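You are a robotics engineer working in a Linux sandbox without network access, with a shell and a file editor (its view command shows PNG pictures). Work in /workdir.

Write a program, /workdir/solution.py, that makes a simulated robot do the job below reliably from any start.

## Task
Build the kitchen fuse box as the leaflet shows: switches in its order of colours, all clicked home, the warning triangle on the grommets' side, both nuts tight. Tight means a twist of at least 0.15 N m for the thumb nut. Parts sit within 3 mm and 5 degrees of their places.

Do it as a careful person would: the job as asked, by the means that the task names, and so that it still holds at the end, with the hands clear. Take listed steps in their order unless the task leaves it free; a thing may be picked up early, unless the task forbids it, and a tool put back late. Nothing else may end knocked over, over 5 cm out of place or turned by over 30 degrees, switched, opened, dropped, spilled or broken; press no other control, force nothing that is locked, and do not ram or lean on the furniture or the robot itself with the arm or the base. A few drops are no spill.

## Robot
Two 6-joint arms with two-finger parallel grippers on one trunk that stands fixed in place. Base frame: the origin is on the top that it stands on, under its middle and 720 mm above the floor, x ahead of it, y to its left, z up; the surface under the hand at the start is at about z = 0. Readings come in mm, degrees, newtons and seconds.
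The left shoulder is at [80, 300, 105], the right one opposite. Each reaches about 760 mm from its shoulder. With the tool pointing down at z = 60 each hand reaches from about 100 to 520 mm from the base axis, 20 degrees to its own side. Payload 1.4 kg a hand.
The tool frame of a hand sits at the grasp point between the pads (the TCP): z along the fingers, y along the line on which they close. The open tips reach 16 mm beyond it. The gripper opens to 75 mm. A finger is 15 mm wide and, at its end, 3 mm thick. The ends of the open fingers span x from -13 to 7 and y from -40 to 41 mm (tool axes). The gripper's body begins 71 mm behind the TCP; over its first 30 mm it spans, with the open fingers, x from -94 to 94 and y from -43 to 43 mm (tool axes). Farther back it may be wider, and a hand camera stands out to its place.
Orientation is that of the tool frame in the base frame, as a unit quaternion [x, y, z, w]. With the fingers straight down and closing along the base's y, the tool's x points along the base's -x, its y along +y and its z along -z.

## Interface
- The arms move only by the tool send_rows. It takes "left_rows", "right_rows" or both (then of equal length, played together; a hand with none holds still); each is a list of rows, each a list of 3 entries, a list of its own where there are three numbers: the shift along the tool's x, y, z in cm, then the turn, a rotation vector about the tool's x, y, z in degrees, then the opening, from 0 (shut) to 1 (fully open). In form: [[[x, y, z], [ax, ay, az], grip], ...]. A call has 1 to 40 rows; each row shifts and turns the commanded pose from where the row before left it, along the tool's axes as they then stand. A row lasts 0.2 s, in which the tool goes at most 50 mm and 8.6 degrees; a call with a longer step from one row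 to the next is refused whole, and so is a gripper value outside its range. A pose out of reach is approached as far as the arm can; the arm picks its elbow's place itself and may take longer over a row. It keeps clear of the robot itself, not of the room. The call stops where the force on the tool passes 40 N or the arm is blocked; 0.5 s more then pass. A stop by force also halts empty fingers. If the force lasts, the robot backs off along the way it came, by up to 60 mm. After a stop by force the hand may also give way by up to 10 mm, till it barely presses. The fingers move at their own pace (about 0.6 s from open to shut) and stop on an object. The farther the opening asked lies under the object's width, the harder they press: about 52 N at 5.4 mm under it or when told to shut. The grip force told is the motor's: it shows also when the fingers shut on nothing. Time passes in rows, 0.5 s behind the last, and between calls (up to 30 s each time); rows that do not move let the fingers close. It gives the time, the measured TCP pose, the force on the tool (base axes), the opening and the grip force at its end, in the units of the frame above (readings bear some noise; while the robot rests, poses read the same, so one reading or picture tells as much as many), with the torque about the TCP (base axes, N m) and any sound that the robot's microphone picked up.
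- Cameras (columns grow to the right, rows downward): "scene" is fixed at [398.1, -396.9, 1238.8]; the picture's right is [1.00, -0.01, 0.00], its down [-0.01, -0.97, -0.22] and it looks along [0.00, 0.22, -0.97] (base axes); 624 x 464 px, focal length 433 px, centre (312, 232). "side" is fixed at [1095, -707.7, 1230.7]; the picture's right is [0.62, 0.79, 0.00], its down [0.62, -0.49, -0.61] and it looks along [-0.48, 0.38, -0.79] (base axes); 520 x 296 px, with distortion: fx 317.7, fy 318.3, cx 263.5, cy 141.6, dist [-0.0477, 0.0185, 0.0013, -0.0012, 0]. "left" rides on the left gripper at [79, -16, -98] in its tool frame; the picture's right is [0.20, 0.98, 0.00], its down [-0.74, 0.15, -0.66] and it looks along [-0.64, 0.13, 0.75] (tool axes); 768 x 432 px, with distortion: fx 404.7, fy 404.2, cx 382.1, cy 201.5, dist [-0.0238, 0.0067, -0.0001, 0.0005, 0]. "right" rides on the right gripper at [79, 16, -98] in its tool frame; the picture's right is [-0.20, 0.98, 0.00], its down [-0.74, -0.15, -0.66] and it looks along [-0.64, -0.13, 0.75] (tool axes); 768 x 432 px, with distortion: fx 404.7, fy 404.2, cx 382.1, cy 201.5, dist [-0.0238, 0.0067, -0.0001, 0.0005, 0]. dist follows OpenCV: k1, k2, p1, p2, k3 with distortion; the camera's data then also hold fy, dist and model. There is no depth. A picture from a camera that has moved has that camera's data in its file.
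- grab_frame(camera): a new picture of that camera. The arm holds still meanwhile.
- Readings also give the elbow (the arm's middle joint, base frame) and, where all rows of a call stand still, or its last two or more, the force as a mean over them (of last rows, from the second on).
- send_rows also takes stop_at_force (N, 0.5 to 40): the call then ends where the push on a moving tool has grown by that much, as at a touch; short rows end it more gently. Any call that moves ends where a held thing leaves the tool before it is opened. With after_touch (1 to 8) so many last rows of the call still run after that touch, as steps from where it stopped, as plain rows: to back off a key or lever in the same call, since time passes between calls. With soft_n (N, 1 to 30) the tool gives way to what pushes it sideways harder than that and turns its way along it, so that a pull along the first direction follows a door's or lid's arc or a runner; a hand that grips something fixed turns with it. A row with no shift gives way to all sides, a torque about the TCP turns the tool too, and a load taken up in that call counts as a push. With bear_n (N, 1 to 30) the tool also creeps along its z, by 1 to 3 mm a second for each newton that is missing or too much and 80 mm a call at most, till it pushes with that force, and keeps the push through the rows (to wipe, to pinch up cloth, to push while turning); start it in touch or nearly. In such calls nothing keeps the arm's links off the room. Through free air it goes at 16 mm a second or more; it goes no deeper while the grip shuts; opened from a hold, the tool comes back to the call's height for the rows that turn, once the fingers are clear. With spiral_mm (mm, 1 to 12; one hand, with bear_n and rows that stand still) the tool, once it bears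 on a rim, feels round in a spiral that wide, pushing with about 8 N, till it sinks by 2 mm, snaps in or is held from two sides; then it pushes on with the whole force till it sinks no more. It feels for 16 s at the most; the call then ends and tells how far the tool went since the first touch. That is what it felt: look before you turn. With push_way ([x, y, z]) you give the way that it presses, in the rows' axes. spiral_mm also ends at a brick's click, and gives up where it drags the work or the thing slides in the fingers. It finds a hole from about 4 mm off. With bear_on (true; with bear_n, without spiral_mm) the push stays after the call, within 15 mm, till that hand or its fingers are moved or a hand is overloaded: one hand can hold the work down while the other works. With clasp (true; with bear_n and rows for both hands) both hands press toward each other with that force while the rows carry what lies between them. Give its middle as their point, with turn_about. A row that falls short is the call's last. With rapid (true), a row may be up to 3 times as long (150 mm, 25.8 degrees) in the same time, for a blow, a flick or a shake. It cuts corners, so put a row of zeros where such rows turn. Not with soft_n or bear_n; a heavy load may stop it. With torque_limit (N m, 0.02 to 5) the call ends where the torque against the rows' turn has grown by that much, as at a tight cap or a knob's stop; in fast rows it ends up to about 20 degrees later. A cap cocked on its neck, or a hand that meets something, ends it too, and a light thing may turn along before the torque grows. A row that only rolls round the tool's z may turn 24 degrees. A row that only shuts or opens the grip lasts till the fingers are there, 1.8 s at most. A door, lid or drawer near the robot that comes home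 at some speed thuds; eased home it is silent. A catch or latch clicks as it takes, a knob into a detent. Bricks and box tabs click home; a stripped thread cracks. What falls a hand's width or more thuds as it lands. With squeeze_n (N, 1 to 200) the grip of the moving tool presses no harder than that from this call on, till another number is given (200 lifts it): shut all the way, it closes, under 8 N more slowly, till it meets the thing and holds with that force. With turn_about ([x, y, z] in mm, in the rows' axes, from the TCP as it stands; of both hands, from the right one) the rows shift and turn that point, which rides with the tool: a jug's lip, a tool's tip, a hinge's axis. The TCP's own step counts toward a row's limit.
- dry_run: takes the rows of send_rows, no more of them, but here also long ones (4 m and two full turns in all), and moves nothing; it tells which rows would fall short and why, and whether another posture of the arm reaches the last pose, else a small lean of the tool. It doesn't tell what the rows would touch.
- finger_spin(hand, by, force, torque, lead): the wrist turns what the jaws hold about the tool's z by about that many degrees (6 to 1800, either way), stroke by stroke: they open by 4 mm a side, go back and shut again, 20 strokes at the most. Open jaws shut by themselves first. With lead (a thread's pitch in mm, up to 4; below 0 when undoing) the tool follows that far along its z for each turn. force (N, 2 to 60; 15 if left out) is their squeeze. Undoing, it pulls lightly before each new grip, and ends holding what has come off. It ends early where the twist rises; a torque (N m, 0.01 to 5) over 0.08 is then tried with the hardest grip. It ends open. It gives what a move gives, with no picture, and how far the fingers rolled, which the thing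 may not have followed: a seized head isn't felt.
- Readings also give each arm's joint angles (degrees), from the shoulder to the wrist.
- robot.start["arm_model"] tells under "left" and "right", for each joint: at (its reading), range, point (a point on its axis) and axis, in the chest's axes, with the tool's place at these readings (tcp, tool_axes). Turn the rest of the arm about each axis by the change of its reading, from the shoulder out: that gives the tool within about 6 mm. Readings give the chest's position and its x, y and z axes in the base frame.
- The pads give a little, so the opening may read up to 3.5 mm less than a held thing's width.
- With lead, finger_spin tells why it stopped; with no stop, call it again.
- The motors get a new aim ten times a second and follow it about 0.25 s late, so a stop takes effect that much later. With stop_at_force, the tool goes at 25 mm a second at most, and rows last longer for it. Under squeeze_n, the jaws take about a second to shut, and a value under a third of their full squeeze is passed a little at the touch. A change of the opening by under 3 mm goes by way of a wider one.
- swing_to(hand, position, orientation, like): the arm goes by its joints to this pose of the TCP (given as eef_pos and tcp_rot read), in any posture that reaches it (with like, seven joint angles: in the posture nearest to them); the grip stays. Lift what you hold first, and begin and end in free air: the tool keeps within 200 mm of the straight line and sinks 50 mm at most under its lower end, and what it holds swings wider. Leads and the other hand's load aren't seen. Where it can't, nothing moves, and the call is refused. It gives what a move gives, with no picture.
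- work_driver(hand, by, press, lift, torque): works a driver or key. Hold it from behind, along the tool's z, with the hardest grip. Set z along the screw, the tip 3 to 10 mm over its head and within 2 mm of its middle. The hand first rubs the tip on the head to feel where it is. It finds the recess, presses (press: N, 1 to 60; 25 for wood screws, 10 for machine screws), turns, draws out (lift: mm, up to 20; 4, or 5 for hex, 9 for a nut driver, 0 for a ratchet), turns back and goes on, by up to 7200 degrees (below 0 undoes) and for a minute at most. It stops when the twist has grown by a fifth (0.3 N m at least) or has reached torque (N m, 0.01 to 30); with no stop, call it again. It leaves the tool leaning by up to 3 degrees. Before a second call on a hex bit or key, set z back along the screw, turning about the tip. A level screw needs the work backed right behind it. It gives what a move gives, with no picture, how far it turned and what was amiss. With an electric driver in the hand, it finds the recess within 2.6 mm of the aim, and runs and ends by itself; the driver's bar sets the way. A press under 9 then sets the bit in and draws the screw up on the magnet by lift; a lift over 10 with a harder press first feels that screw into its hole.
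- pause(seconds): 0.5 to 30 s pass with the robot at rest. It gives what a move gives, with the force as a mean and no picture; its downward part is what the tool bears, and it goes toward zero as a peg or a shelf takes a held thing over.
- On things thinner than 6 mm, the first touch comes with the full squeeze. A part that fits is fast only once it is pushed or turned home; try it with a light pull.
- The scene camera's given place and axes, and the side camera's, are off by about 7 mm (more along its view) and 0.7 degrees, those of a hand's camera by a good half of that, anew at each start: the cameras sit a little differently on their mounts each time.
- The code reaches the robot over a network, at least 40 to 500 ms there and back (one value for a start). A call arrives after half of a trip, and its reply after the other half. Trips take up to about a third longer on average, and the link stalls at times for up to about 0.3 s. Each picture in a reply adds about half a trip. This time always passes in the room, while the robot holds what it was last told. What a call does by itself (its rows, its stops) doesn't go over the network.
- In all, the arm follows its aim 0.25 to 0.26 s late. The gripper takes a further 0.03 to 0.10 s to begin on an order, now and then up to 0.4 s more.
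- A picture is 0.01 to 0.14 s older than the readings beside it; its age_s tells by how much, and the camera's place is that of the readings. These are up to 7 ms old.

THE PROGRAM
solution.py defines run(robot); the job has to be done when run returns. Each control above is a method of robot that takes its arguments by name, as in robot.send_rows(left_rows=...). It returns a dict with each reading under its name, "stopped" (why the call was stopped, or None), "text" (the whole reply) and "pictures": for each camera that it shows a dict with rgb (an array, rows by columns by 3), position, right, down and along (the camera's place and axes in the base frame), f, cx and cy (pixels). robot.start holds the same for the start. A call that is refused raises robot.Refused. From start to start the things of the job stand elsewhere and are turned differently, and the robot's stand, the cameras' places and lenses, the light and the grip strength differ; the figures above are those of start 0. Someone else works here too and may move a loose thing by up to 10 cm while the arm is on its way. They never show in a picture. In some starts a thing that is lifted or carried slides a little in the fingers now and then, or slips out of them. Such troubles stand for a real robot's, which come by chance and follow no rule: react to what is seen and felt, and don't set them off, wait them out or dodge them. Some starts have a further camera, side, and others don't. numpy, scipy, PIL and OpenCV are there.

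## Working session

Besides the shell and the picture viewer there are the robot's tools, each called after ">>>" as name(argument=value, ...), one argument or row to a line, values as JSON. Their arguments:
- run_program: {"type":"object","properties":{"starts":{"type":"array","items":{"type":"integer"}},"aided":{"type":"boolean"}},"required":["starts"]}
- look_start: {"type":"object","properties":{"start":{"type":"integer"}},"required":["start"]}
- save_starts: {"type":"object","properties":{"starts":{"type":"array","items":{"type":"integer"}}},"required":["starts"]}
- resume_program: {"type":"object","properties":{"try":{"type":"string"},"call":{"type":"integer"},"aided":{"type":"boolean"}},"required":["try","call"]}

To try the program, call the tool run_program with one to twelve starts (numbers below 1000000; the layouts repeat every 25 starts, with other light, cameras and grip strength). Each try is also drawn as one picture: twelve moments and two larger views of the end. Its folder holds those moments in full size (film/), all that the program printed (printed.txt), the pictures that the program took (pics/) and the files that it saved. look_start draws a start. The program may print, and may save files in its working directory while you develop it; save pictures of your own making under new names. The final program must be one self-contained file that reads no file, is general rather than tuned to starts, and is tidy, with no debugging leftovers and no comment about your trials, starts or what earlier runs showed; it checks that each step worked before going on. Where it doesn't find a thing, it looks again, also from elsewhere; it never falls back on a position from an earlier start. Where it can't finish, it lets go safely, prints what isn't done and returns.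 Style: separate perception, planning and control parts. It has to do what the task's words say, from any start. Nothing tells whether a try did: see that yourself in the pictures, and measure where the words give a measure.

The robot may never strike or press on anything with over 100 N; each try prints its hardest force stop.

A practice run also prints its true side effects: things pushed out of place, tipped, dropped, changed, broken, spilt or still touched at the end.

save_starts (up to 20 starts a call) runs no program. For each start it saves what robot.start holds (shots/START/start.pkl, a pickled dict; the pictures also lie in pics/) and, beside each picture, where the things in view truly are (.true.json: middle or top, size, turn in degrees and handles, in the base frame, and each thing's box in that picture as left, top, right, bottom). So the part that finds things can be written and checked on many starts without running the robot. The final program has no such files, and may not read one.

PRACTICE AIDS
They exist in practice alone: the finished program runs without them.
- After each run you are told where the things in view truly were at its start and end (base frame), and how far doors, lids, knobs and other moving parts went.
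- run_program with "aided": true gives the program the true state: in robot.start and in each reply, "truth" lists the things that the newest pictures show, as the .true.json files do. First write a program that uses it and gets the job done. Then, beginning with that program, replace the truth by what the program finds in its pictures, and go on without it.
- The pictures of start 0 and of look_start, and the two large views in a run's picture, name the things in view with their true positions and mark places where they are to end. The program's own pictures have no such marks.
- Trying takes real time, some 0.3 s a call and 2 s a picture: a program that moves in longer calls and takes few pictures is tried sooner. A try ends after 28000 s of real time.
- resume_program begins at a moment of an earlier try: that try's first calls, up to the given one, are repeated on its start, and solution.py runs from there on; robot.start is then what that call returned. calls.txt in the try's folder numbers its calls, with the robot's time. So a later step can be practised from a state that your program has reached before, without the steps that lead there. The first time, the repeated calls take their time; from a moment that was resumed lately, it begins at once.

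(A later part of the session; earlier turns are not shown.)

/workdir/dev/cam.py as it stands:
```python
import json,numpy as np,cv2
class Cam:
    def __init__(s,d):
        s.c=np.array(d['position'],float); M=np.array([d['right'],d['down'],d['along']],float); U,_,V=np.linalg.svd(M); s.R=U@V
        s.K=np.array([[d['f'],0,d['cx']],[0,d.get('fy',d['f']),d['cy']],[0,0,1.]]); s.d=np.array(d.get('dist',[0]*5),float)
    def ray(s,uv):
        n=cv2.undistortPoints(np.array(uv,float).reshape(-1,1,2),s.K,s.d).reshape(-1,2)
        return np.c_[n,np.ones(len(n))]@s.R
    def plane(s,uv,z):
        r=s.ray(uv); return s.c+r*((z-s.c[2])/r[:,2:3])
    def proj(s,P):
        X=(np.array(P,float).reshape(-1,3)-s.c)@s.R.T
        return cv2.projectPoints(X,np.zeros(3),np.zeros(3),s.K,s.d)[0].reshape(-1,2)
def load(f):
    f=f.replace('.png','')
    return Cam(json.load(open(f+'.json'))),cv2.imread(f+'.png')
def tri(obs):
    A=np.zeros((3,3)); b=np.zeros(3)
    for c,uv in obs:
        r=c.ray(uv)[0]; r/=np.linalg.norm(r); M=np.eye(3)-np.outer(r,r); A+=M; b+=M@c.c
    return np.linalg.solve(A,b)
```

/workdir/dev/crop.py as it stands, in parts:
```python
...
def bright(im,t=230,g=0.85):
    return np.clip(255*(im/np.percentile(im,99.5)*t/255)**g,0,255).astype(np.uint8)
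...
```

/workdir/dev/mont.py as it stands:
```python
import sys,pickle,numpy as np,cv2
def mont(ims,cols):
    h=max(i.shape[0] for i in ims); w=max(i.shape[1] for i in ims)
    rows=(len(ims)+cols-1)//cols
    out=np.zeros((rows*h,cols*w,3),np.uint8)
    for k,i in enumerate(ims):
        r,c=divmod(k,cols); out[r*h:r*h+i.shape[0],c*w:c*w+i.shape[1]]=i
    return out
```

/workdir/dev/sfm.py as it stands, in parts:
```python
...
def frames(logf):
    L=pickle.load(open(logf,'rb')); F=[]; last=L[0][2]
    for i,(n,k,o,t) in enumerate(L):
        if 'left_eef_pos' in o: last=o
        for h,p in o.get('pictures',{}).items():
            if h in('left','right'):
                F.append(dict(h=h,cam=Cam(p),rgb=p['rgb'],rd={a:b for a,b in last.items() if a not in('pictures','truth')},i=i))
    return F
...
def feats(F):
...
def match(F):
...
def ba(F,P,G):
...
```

View /workdir/view/a.png

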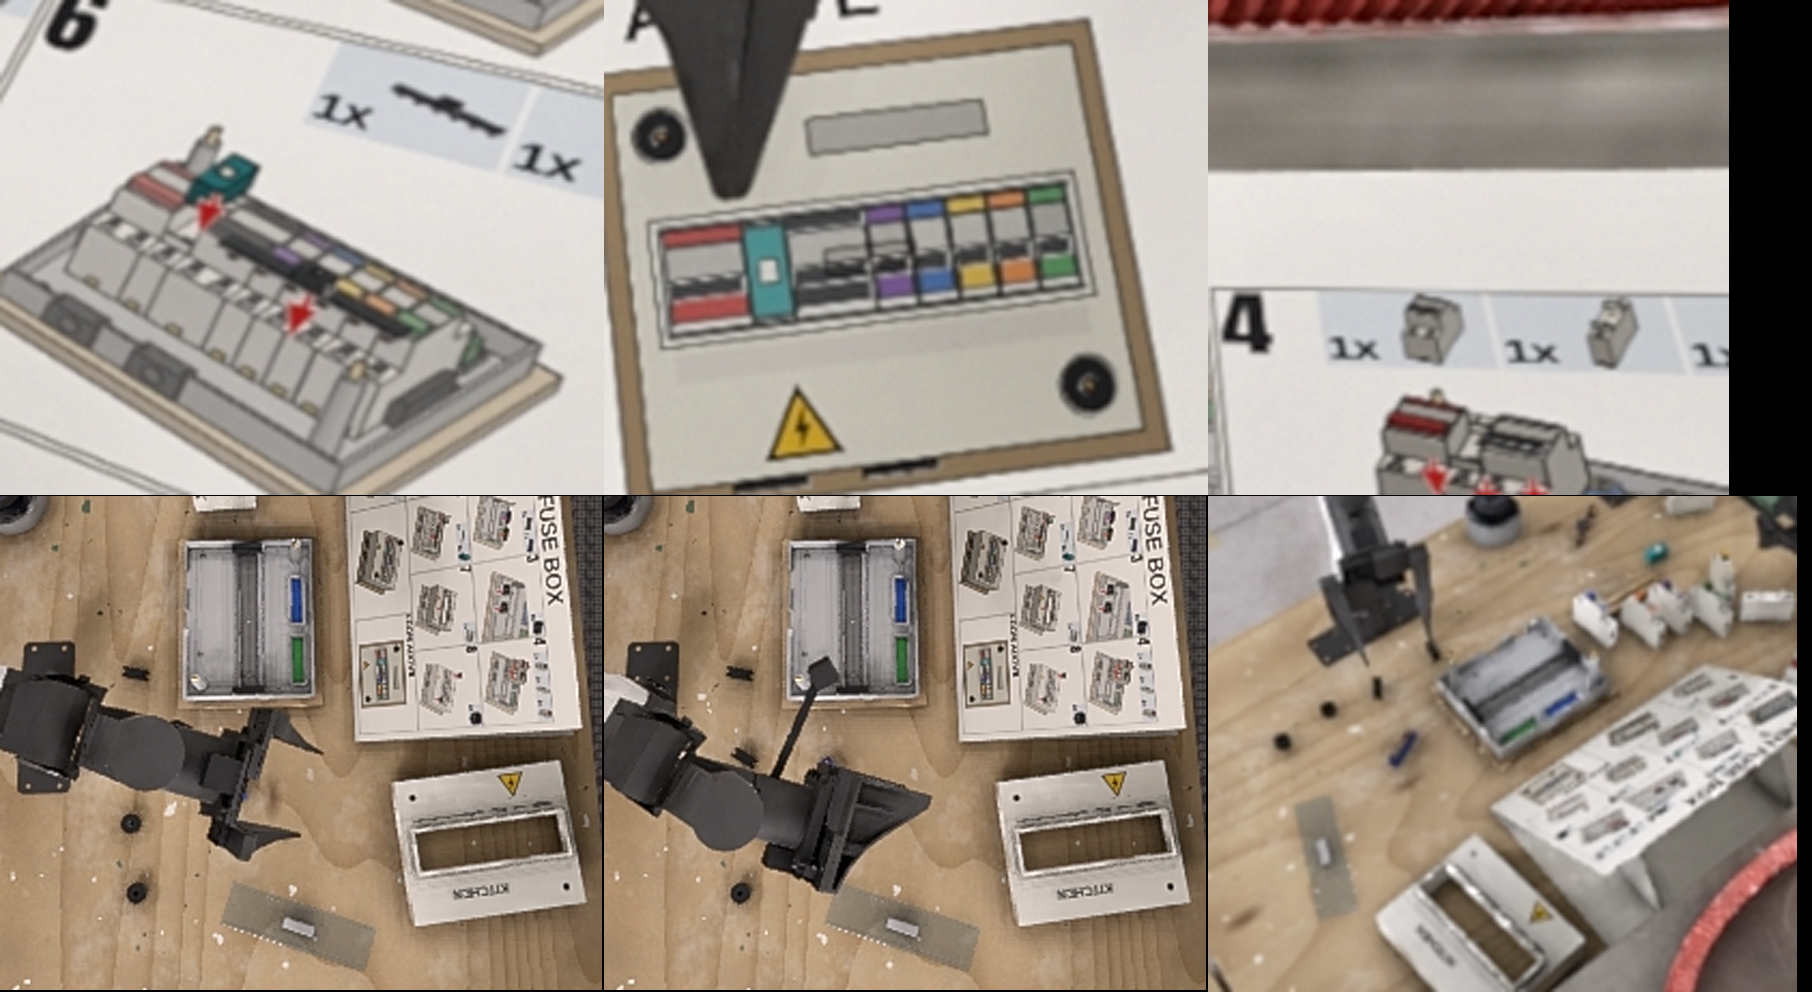

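```bash
cd /workdir/dev; python3 - <<'E'
from crop import *
from scipy.spatial.transform import Rotation as Rot
L=pickle.load(open('../runs/006_start0/log.pkl','rb'))
ims=[]
for i,l in enumerate(L):
    if 'right_eef_pos' in l[2]: last=l[2]
    for n in('scene','side'):
      if n in l[2].get('pictures',{}) and i>0:
        pic=l[2]['pictures'][n]; c=Cam(pic); p=np.array(last['right_eef_pos']); R=Rot.from_quat(last['right_tcp_rot']).as_matrix()
        s=5 if n=='scene' else 6; u0=(c.proj(p-R[:,2]*100)[0]-[460/s,300/s]).astype(int)
        im=bright(cv2.resize(pic['rgb'][max(0,u0[1]):u0[1]+600//s,u0[0]:u0[0]+920//s,::-1],None,fx=s,fy=s,interpolation=cv2.INTER_CUBIC),g=0.6); u0[1]=max(0,u0[1])
        def pt(x): return tuple(((c.proj(p+R@np.array(x,float))[0]-u0+0.5)*s).astype(int).tolist())
        for z in(16,0,-71,-101,-150,-200,-250): cv2.circle(im,pt((0,0,z)),3,(0,0,255),-1)
        for a in (-100,-50,50,100):
            cv2.circle(im,pt((a,0,-71)),3,(0,255,0),-1); cv2.circle(im,pt((0,a,-71)),3,(255,0,0),-1)
        cv2.circle(im,pt((79,16,-98)),6,(0,255,255),2)
        ims.append(im); print(p,last['right_joint angles'])
cv2.imwrite('../view/a.png',mont(ims,2))
E
```

```text
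[ 398.1 -399.6  330. ] [-15.8, -23.0, 0.0, 101.0, 33.1, 91.1, -0.6]
[ 398.1 -399.6  330. ] [-15.8, -23.0, 0.0, 101.0, 33.1, 91.1, -0.6]
[ 402.  -400.7  326.2] [-28.2, -27.8, 0.0, 113.8, 25.9, 79.6, 85.0]
[ 402.  -400.7  326.2] [-28.2, -27.8, 0.0, 113.8, 25.9, 79.6, 85.0]
```

View /workdir/view/a.png

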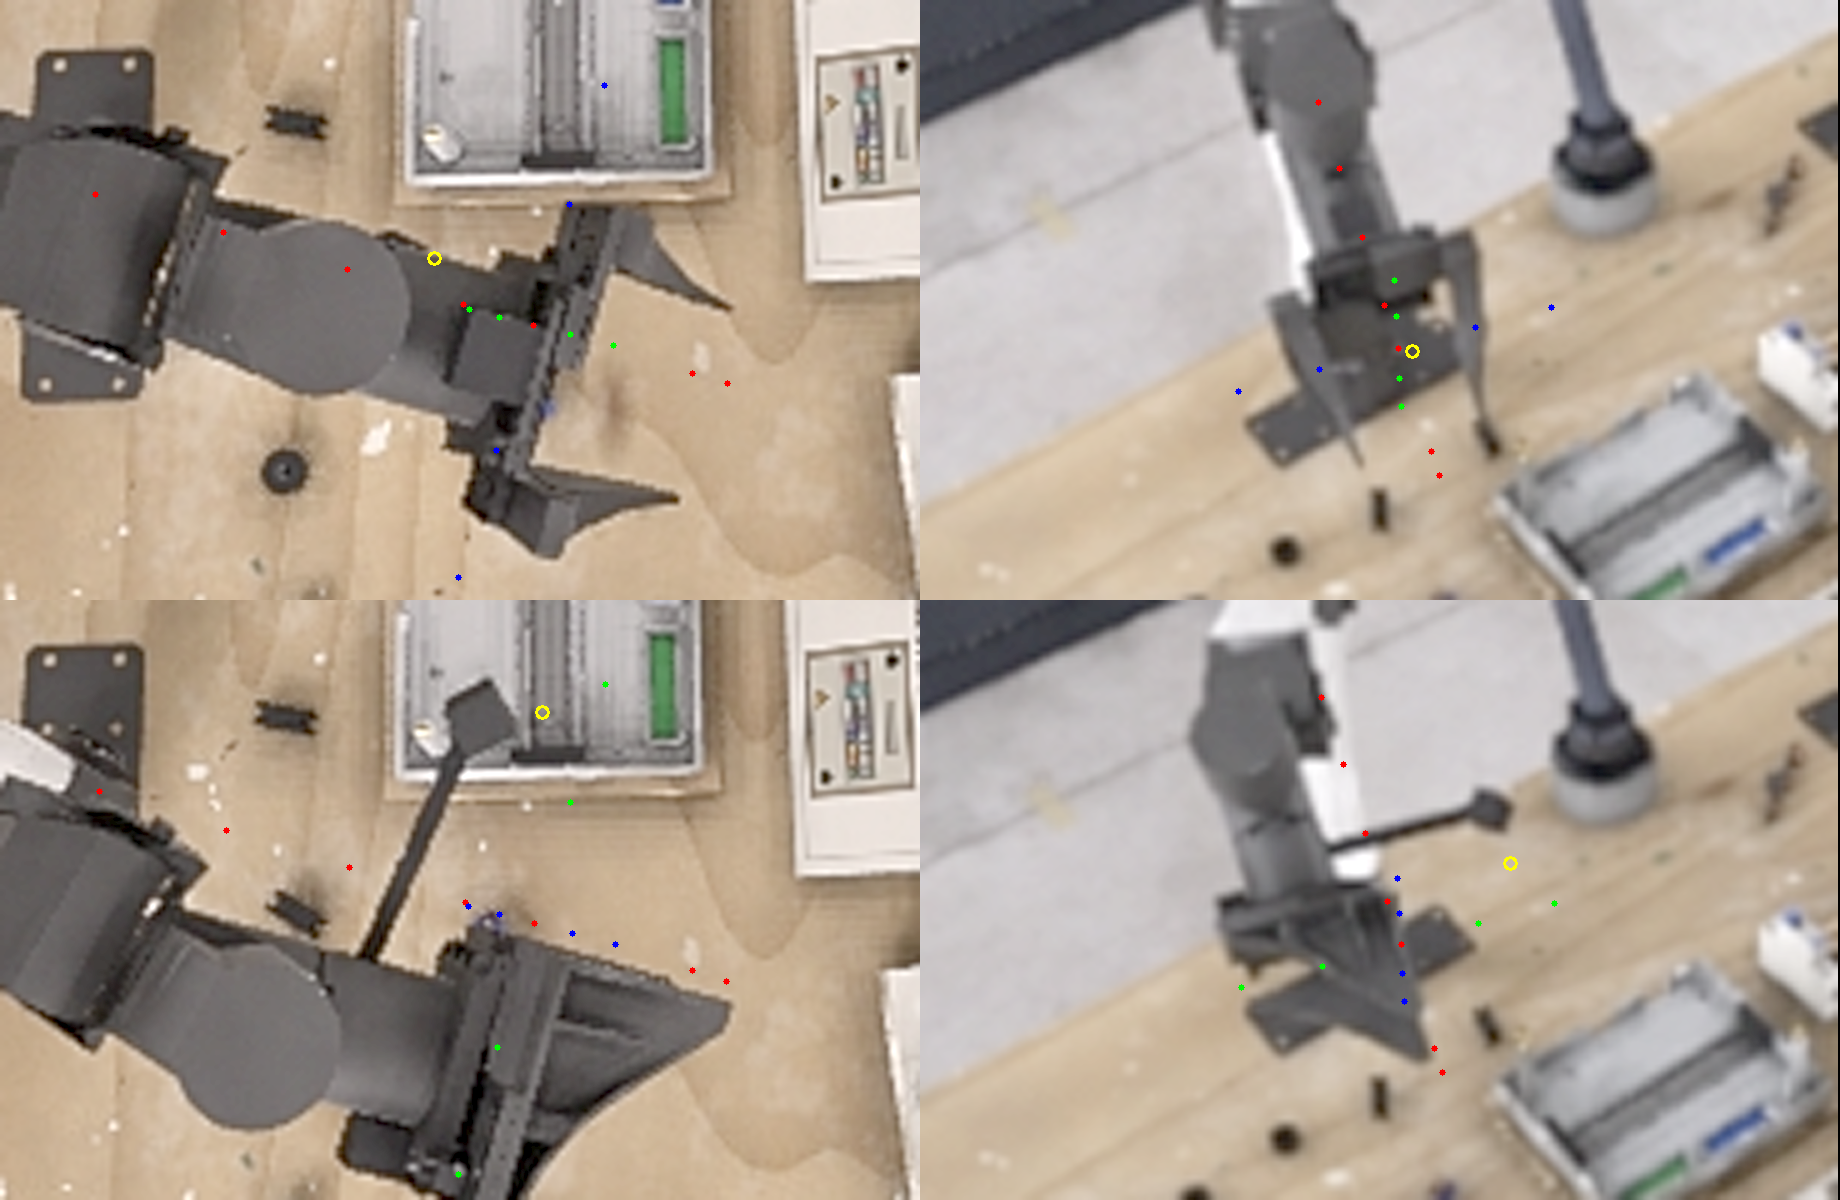

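```bash
cd /workdir/dev; cat > sfm2.py <<'E'
from sfm import *
F=frames('../runs/005_start0/log.pkl')+[f for f in frames('../runs/006_start0/log.pkl')[2:] if f['rd'][f['h']+'_grip_width']>74]
feats(F); P,G=match(F); X,pl=ba(F,P,G)
for f in F:
    for k in('pde','de'): f.pop(k)
pickle.dump((F,X,pl),open('../runs/006_start0/sfm.pkl','wb'))
print([(k,int(f['n'][0]),int(f['n'][1])) for k,f in enumerate(F)][60:])
E
OMP_NUM_THREADS=1 nohup python3 sfm2.py > sfm2.out 2>&1 &
python3 - <<'E'
from crop import *
P='../runs/006_start0/pics/'
def c(n,x,y,w,h,s):
    im=cv2.imread(P+n+'.png')[::-1,::-1]
    im=bright(cv2.resize(im[y:y+h,x:x+w],None,fx=s,fy=s,interpolation=cv2.INTER_CUBIC),g=0.5)
    return im
import glob
print(sorted(glob.glob(P+'*left.png'))[-6:])
a=[c(n,40,0,660,330,1.4) for n in('180_right','184_right','187_right','189_right')]
cv2.imwrite('../view/a.png',mont(a,2))
L=pickle.load(open('../runs/006_start0/log.pkl','rb'))
print([(l[2].get('right_grip_width'),l[2].get('left_grip_width'),l[2].get('right_grasp_force')) for l in L if l[0]=='send_rows' and (l[2]['right_grip_width']<70 or l[2]['left_grip_width']<70)])
E
```

```text
['../runs/006_start0/pics/275_left.png', '../runs/006_start0/pics/277_left.png', '../runs/006_start0/pics/279_left.png', '../runs/006_start0/pics/281_left.png', '../runs/006_start0/pics/283_left.png', '../runs/006_start0/pics/286_left.png']
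[(53.2, 75.1, 0.1), (29.9, 75.1, 0.1), (15.1, 75.1, 0.0), (0.0, 75.1, 40.4), (0.0, 75.1, 39.6), (0.0, 75.1, 40.6), (0.0, 75.1, 41.1), (0.0, 75.1, 39.8), (0.0, 75.1, 40.5), (74.9, 53.3, 0.1), (74.9, 30.1, 0.2), (74.9, 15.0, 0.0), (74.9, 0.0, 0.1)]
```

View /workdir/view/a.png

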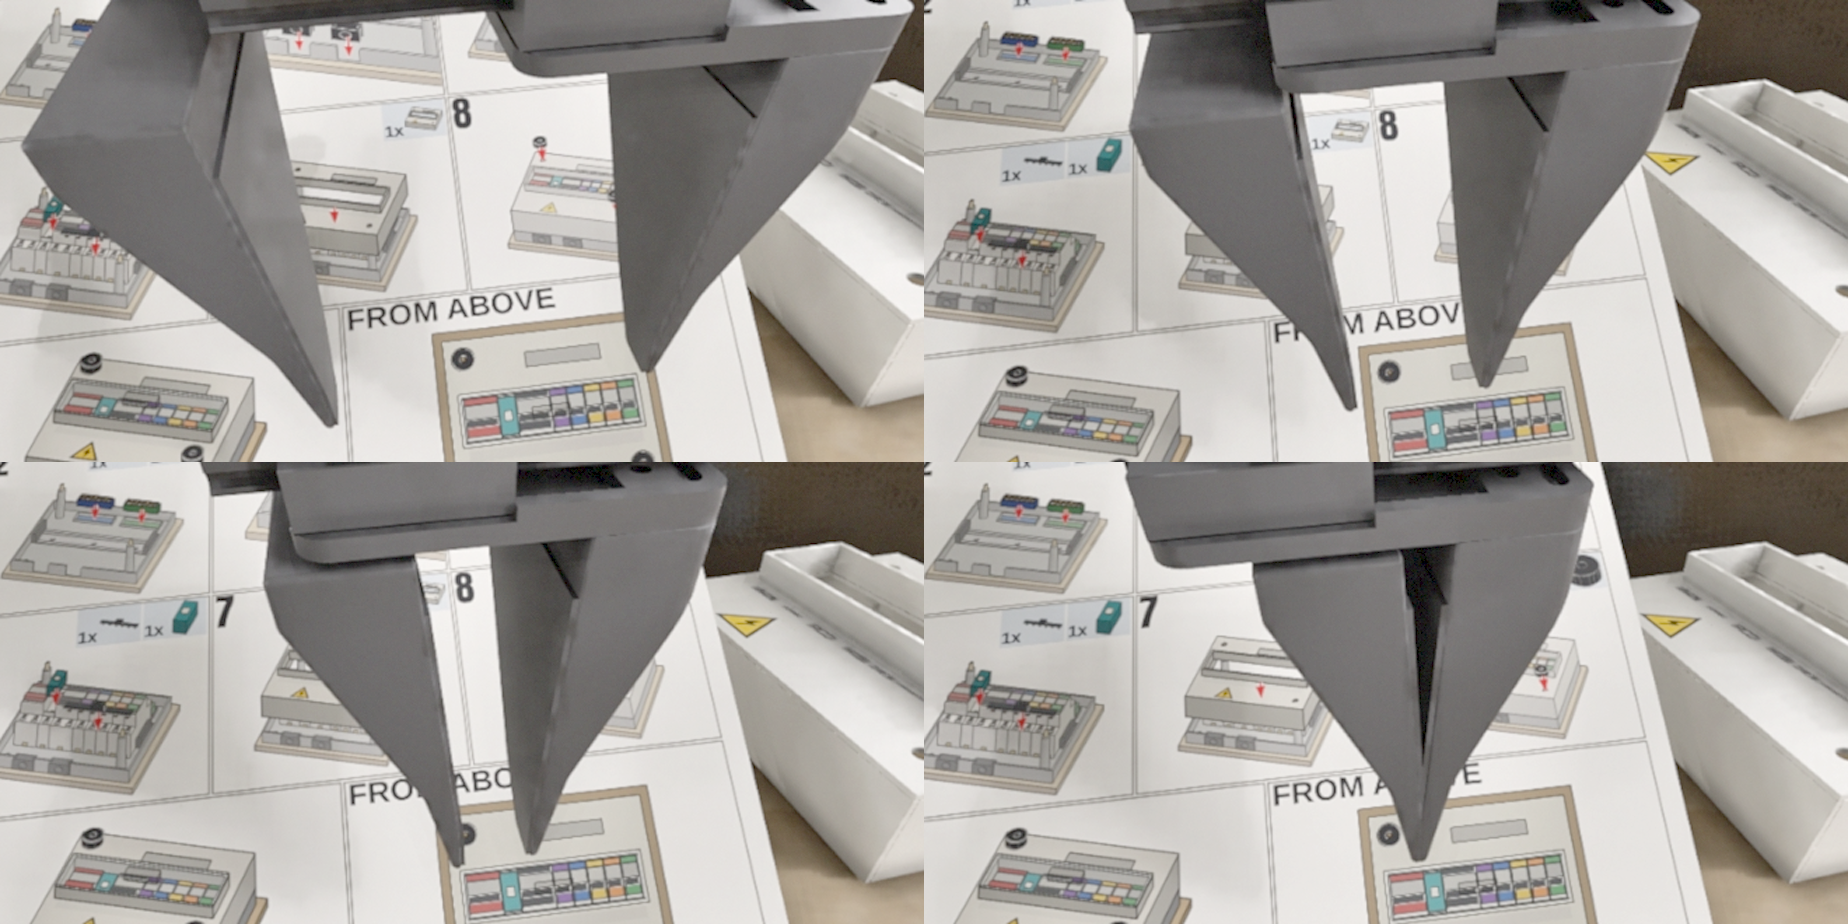

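```bash
cd /workdir/dev; python3 - <<'E'
from crop import *
import copy
from scipy.spatial.transform import Rotation as Rot
st=pickle.load(open('../shots/0/start.pkl','rb')); h='right'
c=Cam(st['pictures'][h]); p=np.array(st[h+'_eef_pos']); R=Rot.from_quat(st[h+'_tcp_rot']).as_matrix()
c.c=R.T@(c.c-p); c.R=c.R@R; print(c.c,c.R.round(3))
W=[74.9,29.9,15.1,0]
def T(name,sg,pts):
    obs=[]
    for x,y in pts:
        k=int(y//462*2+x//924); cc=copy.deepcopy(c); cc.c=c.c-[0,sg*W[k]/2,0]
        obs.append((cc,(767-(40+(x%924+0.5)/1.4-0.5),431-((y%462+0.5)/1.4-0.5))))
    X=tri(obs); print(name,X.round(1),[round(float(np.abs(a.proj(X)[0]-u).max()),1) for a,u in obs])
T('tip+',1,[(333,427),(1353,409),(459,866),(1415,859)])
T('tip-',-1,[(648,372),(1486,386),(531,853),(1422,859)])
T('tip- back',-1,[(627,338),(1470,349),(516,819)])
T('pad top +',1,[(215,178),(1302,152),(427,607),(1409,595)])
T('pad top -',-1,[(755,117),(1548,131),(578,597),(1445,602)])
T('outer+',1,[(41,177),(1148,177),(281,631),(1265,621)])
T('outer+2',1,[(25,145),(1132,130),(265,586),(1255,575)])
T('corner+',1,[(184,131),(1290,108),(416,562),(1402,552)])
T('kink+',1,[(272,361),(1309,341),(424,800),(1385,790)])
T('kink-',-1,[(700,293),(1527,308),(566,777),(1455,782)])
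T('outer-',-1,[(840,126),(1648,140),(686,607),(1560,614)])
T('plate corner',-1,[(911,14),(1699,14),(727,480),(1592,484)])
T('plate in',-1,[(523,52),(1282,70),(300,537),(1157,543)])
# back edge of - finger inner face, on plane y=0 (finger frame)
for k,pts in [(0,[(648,372),(627,338),(622,290),(618,200),(614,140),(609,75)])]:
    for x,y in pts:
        r=c.ray((767-(40+x/1.4),431-y/1.4))[0]; t=(-W[k]/2-1-c.c[1])/r[1]; print((c.c+t*r).round(1))
for x,y in [(333,427),(336,410),(325,340),(303,220),(280,100),(265,35)]:
        r=c.ray((767-(40+x/1.4),431-y/1.4))[0]; t=(W[0]/2+1-c.c[1])/r[1]; print('+',(c.c+t*r).round(1))
E
```

```text
[ 77.29224158  17.2053509  -98.06276201] [[-0.203  0.979 -0.   ]
 [-0.739 -0.153 -0.657]
 [-0.643 -0.133  0.754]]
tip+ [ 3.9  0.1 16.6] [0.9, 0.1, 0.5, 0.9]
tip- [ 5.5 -1.6 14.2] [0.8, 1.1, 0.5, 1.0]
tip- back [-7.4 -1.6 16.7] [0.5, 1.4, 1.0]
pad top + [  5.8   2.4 -54. ] [5.1, 0.3, 2.7, 4.8]
pad top - [  5.8  -3.9 -53. ] [1.6, 1.8, 2.5, 3.0]
outer+ [  7.7  22.7 -55. ] [10.6, 4.8, 3.9, 1.5]
outer+2 [  4.8  23.3 -59.7] [2.3, 1.7, 2.6, 2.8]
corner+ [  6.5   3.4 -61.2] [3.6, 1.7, 3.1, 3.7]
kink+ [  3.8   6.7 -10.2] [0.7, 1.2, 1.4, 1.6]
kink- [  4.7  -7.9 -11.1] [0.6, 1.5, 0.6, 0.3]
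outer- [  2.5 -24.3 -47. ] [1.1, 0.7, 2.8, 2.3]
plate corner [  5.5 -23.1 -67.8] [5.8, 2.1, 2.7, 2.1]
plate in [  3.   33.6 -64.6] [1.1, 1.6, 1.9, 2.4]
[  6.3 -38.4  13.6]
[ -6.5 -38.4  15.8]
[-14.9 -38.4   6.4]
[-27.4 -38.4 -12.8]
[-35.9 -38.4 -24.3]
[-44.9 -38.4 -36.1]
+ [ 0.8 38.4 22.1]
+ [-7.5 38.4 27.4]
+ [-21.5  38.4  15.5]
+ [-40.8  38.4  -8.6]
+ [-57.   38.4 -31.9]
+ [-61.3  38.4 -45.1]
```

```bash
cd /workdir && ls -la . dev runs && tail -5 dev/sfm2.out
```

```text
.:
total 44
drwxr-xr-x  8 agent agent 4096 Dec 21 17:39 .
drwxr-xr-x 22 root  root  4096 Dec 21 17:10 ..
drwxr-xr-x  2 agent agent 4096 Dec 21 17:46 dev
drwxr-xr-x  2 agent agent 4096 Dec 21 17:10 pics
drwxr-xr-x  6 agent agent 4096 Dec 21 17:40 runs
drwxr-xr-x 27 agent agent 4096 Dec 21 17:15 shots
-rw-r--r--  1 agent agent 7185 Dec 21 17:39 solution.py
drwxr-xr-x  3 agent agent 4096 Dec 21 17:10 start0
drwxr-xr-x  2 agent agent 4096 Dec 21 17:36 view

dev:
total 56
drwxr-xr-x 2 agent agent 4096 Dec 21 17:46 .
drwxr-xr-x 8 agent agent 4096 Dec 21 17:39 ..
-rw-r--r-- 1 agent agent 1603 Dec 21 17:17 base.py
-rw-r--r-- 1 agent agent  998 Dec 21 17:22 cam.py
-rw-r--r-- 1 agent agent 3186 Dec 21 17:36 crop.py
-rw-r--r-- 1 agent agent 2558 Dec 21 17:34 fitkin.py
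-rw-r--r-- 1 agent agent 1365 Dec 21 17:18 kin.py
-rw-r--r-- 1 agent agent 2968 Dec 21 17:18 lib.py
-rw-r--r-- 1 agent agent  318 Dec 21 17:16 mont.py
-rw-r--r-- 1 agent agent  336 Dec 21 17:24 rec.py
-rw-r--r-- 1 agent agent 8089 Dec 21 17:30 sfm.py
-rw-r--r-- 1 agent agent    0 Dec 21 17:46 sfm2.out
-rw-r--r-- 1 agent agent  367 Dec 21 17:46 sfm2.py
-rw-r--r-- 1 agent agent  512 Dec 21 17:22 show.py

runs:
total 24
drwxr-xr-x 6 agent agent 4096 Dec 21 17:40 .
drwxr-xr-x 8 agent agent 4096 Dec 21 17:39 ..
drwxr-xr-x 4 agent agent 4096 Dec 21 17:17 003_start0
drwxr-xr-x 4 agent agent 4096 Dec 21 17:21 004_start0
drwxr-xr-x 4 agent agent 4096 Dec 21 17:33 005_start0
drwxr-xr-x 4 agent agent 4096 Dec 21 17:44 006_start0
```

```bash
cd /workdir && cat dev/base.py dev/kin.py dev/rec.py dev/cam.py dev/crop.py dev/show.py
```

```text
import numpy as np, cv2, pickle, time
from scipy.spatial.transform import Rotation as Rot
def Rz(a): return Rot.from_euler('z',a,degrees=True).as_matrix()
def Ry(a): return Rot.from_euler('y',a,degrees=True).as_matrix()
def Rx(a): return Rot.from_euler('x',a,degrees=True).as_matrix()
DOWN=np.diag([-1.,1,-1])
class Arm:
    def __init__(s,robot,h):
        s.r=robot; s.h=h; s.last=robot.start
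        s.p=np.array(robot.start[h+'_eef_pos'],float); s.R=Rot.from_quat(robot.start[h+'_tcp_rot']).as_matrix(); s.g=1.0
    def meas(s):
        return np.array(s.last[s.h+'_eef_pos'],float),Rot.from_quat(s.last[s.h+'_tcp_rot']).as_matrix()
    def rows(s,p,R,g=None,step=45,ast=8):
        if g is not None: s.g=g
        p=np.array(p,float)
        rv=Rot.from_matrix(s.R.T@R).as_rotvec(degrees=True)
        n=int(max(1,np.ceil(np.linalg.norm(p-s.p)/step),np.ceil(np.linalg.norm(rv)/ast)))
        d=(p-s.p)/n; out=[]; Rc=s.R; dR=Rot.from_rotvec(rv/n,degrees=True).as_matrix()
        for i in range(n):
            out.append([list(map(float,Rc.T@d/10)),list(map(float,rv/n)),float(s.g)]); Rc=Rc@dR
        s.p=p; s.R=R
        return out
    def go(s,p,R,g=None,step=45,**kw):
        rows=s.rows(p,R,g,step)
        for i in range(0,len(rows),40):
            s.last=s.r.send_rows(**{s.h+'_rows':rows[i:i+40]},**kw)
        mp,mR=s.meas()
        print(s.h,'go',np.round(p,1),'err',np.round(mp-p,1),np.round(Rot.from_matrix(mR@R.T).as_rotvec(degrees=True),1),s.last['stopped'],s.last[s.h+'_contact_force'],s.last[s.h+'_joint angles'],list(s.last.get('pictures',{})),s.last['t'])
        return s.last
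class Kin:
    USE=[0,1,3,4,5,6]
    def __init__(s,start,h):
        m=start['arm_model'][h]; C=np.array(start['chest axes'],float).T; c=np.array(start['chest position'],float)
        u=s.USE
        s.q0=np.array(m['at'],float)[u]; s.lim=np.array(m['range'],float)[u]
        s.pt=np.array(m['point'],float)[u]@C.T+c; ax=np.array(m['axis'],float)[u]@C.T; s.ax=ax/np.linalg.norm(ax,axis=1)[:,None]
        s.p0=C@np.array(m['tcp'],float)+c
        U,_,V=np.linalg.svd(C@np.array(m['tool_axes'],float).T); s.R0=U@V
    def chain(s,q):
        R=np.eye(3); t=np.zeros(3); pts=[]; axs=[]
        for i in range(6):
            pts.append(R@s.pt[i]+t); axs.append(R@s.ax[i])
            Ri=cv2.Rodrigues(s.ax[i]*np.radians(q[i]-s.q0[i]))[0]
            t=t+R@(s.pt[i]-Ri@s.pt[i]); R=R@Ri
        return R@s.p0+t,R@s.R0,np.array(pts),np.array(axs)
    def ik(s,p,R,q):
        q=np.array(q,float)
        for it in range(40):
            pc,Rc,pts,axs=s.chain(q)
            e=np.r_[p-pc,200*cv2.Rodrigues(R@Rc.T)[0].ravel()]
            if np.linalg.norm(e)<0.02: return q
            J=np.vstack([np.cross(axs,pc-pts).T,200*axs.T])
            d=np.degrees(J.T@np.linalg.solve(J@J.T+4*np.eye(6),e))
            q=q+d*min(1,25/np.abs(d).max())
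        return None
    def margin(s,q): return -99 if q is None else float(np.min(np.minimum(q-s.lim[:,0],s.lim[:,1]-q)))
class Rec:
    def __init__(s,r): s.r=r; s.start=r.start; s.Refused=r.Refused; s.log=[('start',{},r.start,None)]; s.tag=None
    def __getattr__(s,n):
        f=getattr(s.r,n)
        def call(**k):
            o=f(**k); s.log.append((n,k,o,s.tag)); return o
        return call
    def save(s): pickle.dump(s.log,open('log.pkl','wb'))
import json,numpy as np,cv2
class Cam:
    def __init__(s,d):
        s.c=np.array(d['position'],float); M=np.array([d['right'],d['down'],d['along']],float); U,_,V=np.linalg.svd(M); s.R=U@V
        s.K=np.array([[d['f'],0,d['cx']],[0,d.get('fy',d['f']),d['cy']],[0,0,1.]]); s.d=np.array(d.get('dist',[0]*5),float)
    def ray(s,uv):
        n=cv2.undistortPoints(np.array(uv,float).reshape(-1,1,2),s.K,s.d).reshape(-1,2)
        return np.c_[n,np.ones(len(n))]@s.R
    def plane(s,uv,z):
        r=s.ray(uv); return s.c+r*((z-s.c[2])/r[:,2:3])
    def proj(s,P):
        X=(np.array(P,float).reshape(-1,3)-s.c)@s.R.T
        return cv2.projectPoints(X,np.zeros(3),np.zeros(3),s.K,s.d)[0].reshape(-1,2)
def load(f):
    f=f.replace('.png','')
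    return Cam(json.load(open(f+'.json'))),cv2.imread(f+'.png')
def tri(obs):
    A=np.zeros((3,3)); b=np.zeros(3)
    for c,uv in obs:
        r=c.ray(uv)[0]; r/=np.linalg.norm(r); M=np.eye(3)-np.outer(r,r); A+=M; b+=M@c.c
    return np.linalg.solve(A,b)
import pickle,sys,numpy as np,cv2
from cam import *
from mont import mont
def loadF(run='../runs/005_start0'): return pickle.load(open(run+'/sfm.pkl','rb'))[0]
def look(f,P,half,n=460,up=(0,0,1)):
    """virtual pinhole view centred on P; returns img, Cam"""
    c=f['true']; z=np.array(P,float)-c.c; d=np.linalg.norm(z); z/=d; x=np.cross(z,up); x/=np.linalg.norm(x); y=np.cross(z,x)
    v=Cam(dict(position=c.c,right=x,down=y,along=z,f=n/2*d/half,cx=n/2,cy=n/2))
    g=np.stack(np.meshgrid(np.arange(n),np.arange(n)),-1).reshape(-1,2)
    r=np.c_[(g-n/2)/v.K[0,0],np.ones(n*n)]@v.R@c.R.T
    xx=r[:,0]/r[:,2]; yy=r[:,1]/r[:,2]; r2=xx*xx+yy*yy; k=1+c.d[0]*r2+c.d[1]*r2*r2
    u=(xx*k+2*c.d[2]*xx*yy+c.d[3]*(r2+2*xx*xx))*c.K[0,0]+c.K[0,2]; w=(yy*k+c.d[2]*(r2+2*yy*yy)+2*c.d[3]*xx*yy)*c.K[1,1]+c.K[1,2]
    im=cv2.remap(f['rgb'][:,:,::-1],u.reshape(n,n).astype(np.float32),w.reshape(n,n).astype(np.float32),cv2.INTER_CUBIC)
    return im,v
def bright(im,t=230,g=0.85):
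    return np.clip(255*(im/np.percentile(im,99.5)*t/255)**g,0,255).astype(np.uint8)
def sheet(F,ids,P,half,out,n=460,cols=4,draw=None):
    ims=[]
    for k in ids:
        im,v=look(F[k],P,half,n); im=bright(im)
        if draw: draw(im,v)
        cv2.putText(im,str(k),(5,20),0,0.7,(0,255,255),2); ims.append(im)
    cv2.imwrite(out,mont(ims,cols))
def rect(f,O,U,V,ur,vr,s=6,grid=10):
    c=f['true']; u=np.arange(ur[0],ur[1],1/s); v=np.arange(vr[1],vr[0],-1/s); A,B=np.meshgrid(u,v)
    P=np.array(O)+A[...,None]*np.array(U)+B[...,None]*np.array(V)
    r=(P.reshape(-1,3)-c.c)@c.R.T
    xx=r[:,0]/r[:,2]; yy=r[:,1]/r[:,2]; r2=xx*xx+yy*yy; k=1+c.d[0]*r2+c.d[1]*r2*r2
    uu=(xx*k+2*c.d[2]*xx*yy+c.d[3]*(r2+2*xx*xx))*c.K[0,0]+c.K[0,2]; w=(yy*k+c.d[2]*(r2+2*yy*yy)+2*c.d[3]*xx*yy)*c.K[1,1]+c.K[1,2]
    im=bright(cv2.remap(f['rgb'][:,:,::-1],uu.reshape(A.shape).astype(np.float32),w.reshape(A.shape).astype(np.float32),cv2.INTER_CUBIC))
    if grid:
        o=im.copy()
        for a in range(int(np.ceil(ur[0]/grid))*grid,int(ur[1]),grid): x=int(round((a-ur[0])*s)); cv2.line(o,(x,0),(x,9999),(255,255,0),1); cv2.putText(im,str(a),(x+1,12),0,0.38,(0,255,255),1)
        for b in range(int(np.ceil(vr[0]/grid))*grid,int(vr[1]),grid): y=int(round((vr[1]-b)*s)); cv2.line(o,(0,y),(9999,y),(255,255,0),1); cv2.putText(im,str(b),(0,y-1),0,0.38,(0,255,255),1)
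        im=cv2.addWeighted(im,0.75,o,0.25,0)
    return im
def sheet_tri(F,ids,P,half,n,cols,pts):
    V=[look(F[k],P,half,n)[1] for k in ids]; out={}
    for name,l in pts.items():
        obs=[(V[int(y//n*cols+x//n)],(x%n,y%n)) for x,y in l]; X=tri(obs); out[name]=X
        print(name,X.round(1),'err',[round(float(np.abs(v.proj(X)[0]-uv).max()),1) for v,uv in obs])
    return out
def visible(F,P,half,maxd=330):
    out=[]
    for k,f in enumerate(F):
        c=f['true']; q=(np.array(P)-c.c)@c.R[2]
        if q<60 or sum(f['n'])<12: continue
        uv=c.proj(np.array(P)+half*0.5*np.array([[0,0,0],[1,0,0],[-1,0,0],[0,1,0],[0,-1,0.]])).astype(int)
        if (uv<0).any() or (uv>=[768,432]).any() or f['mask'][uv[:,1],uv[:,0]].mean()<0.7: continue
        d=np.linalg.norm(P-c.c)
        if d<maxd: out.append((d,k))
    return [k for d,k in sorted(out)]
import sys,glob,cv2,os
sys.path.insert(0,os.path.dirname(__file__))
from mont import mont
# show.py out cols scale files...
out,cols,sc=sys.argv[1],int(sys.argv[2]),float(sys.argv[3])
ims=[]
for f in sys.argv[4:]:
    im=cv2.imread(f)
    if 'left' in f or 'right' in f: im=im[::-1,::-1].copy()
    im=cv2.resize(im,None,fx=sc,fy=sc,interpolation=cv2.INTER_CUBIC if sc>1 else cv2.INTER_AREA)
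    cv2.putText(im,os.path.basename(f)[:-4],(5,18),0,0.6,(0,255,255),2); ims.append(im)
cv2.imwrite(out,mont(ims,cols))
```

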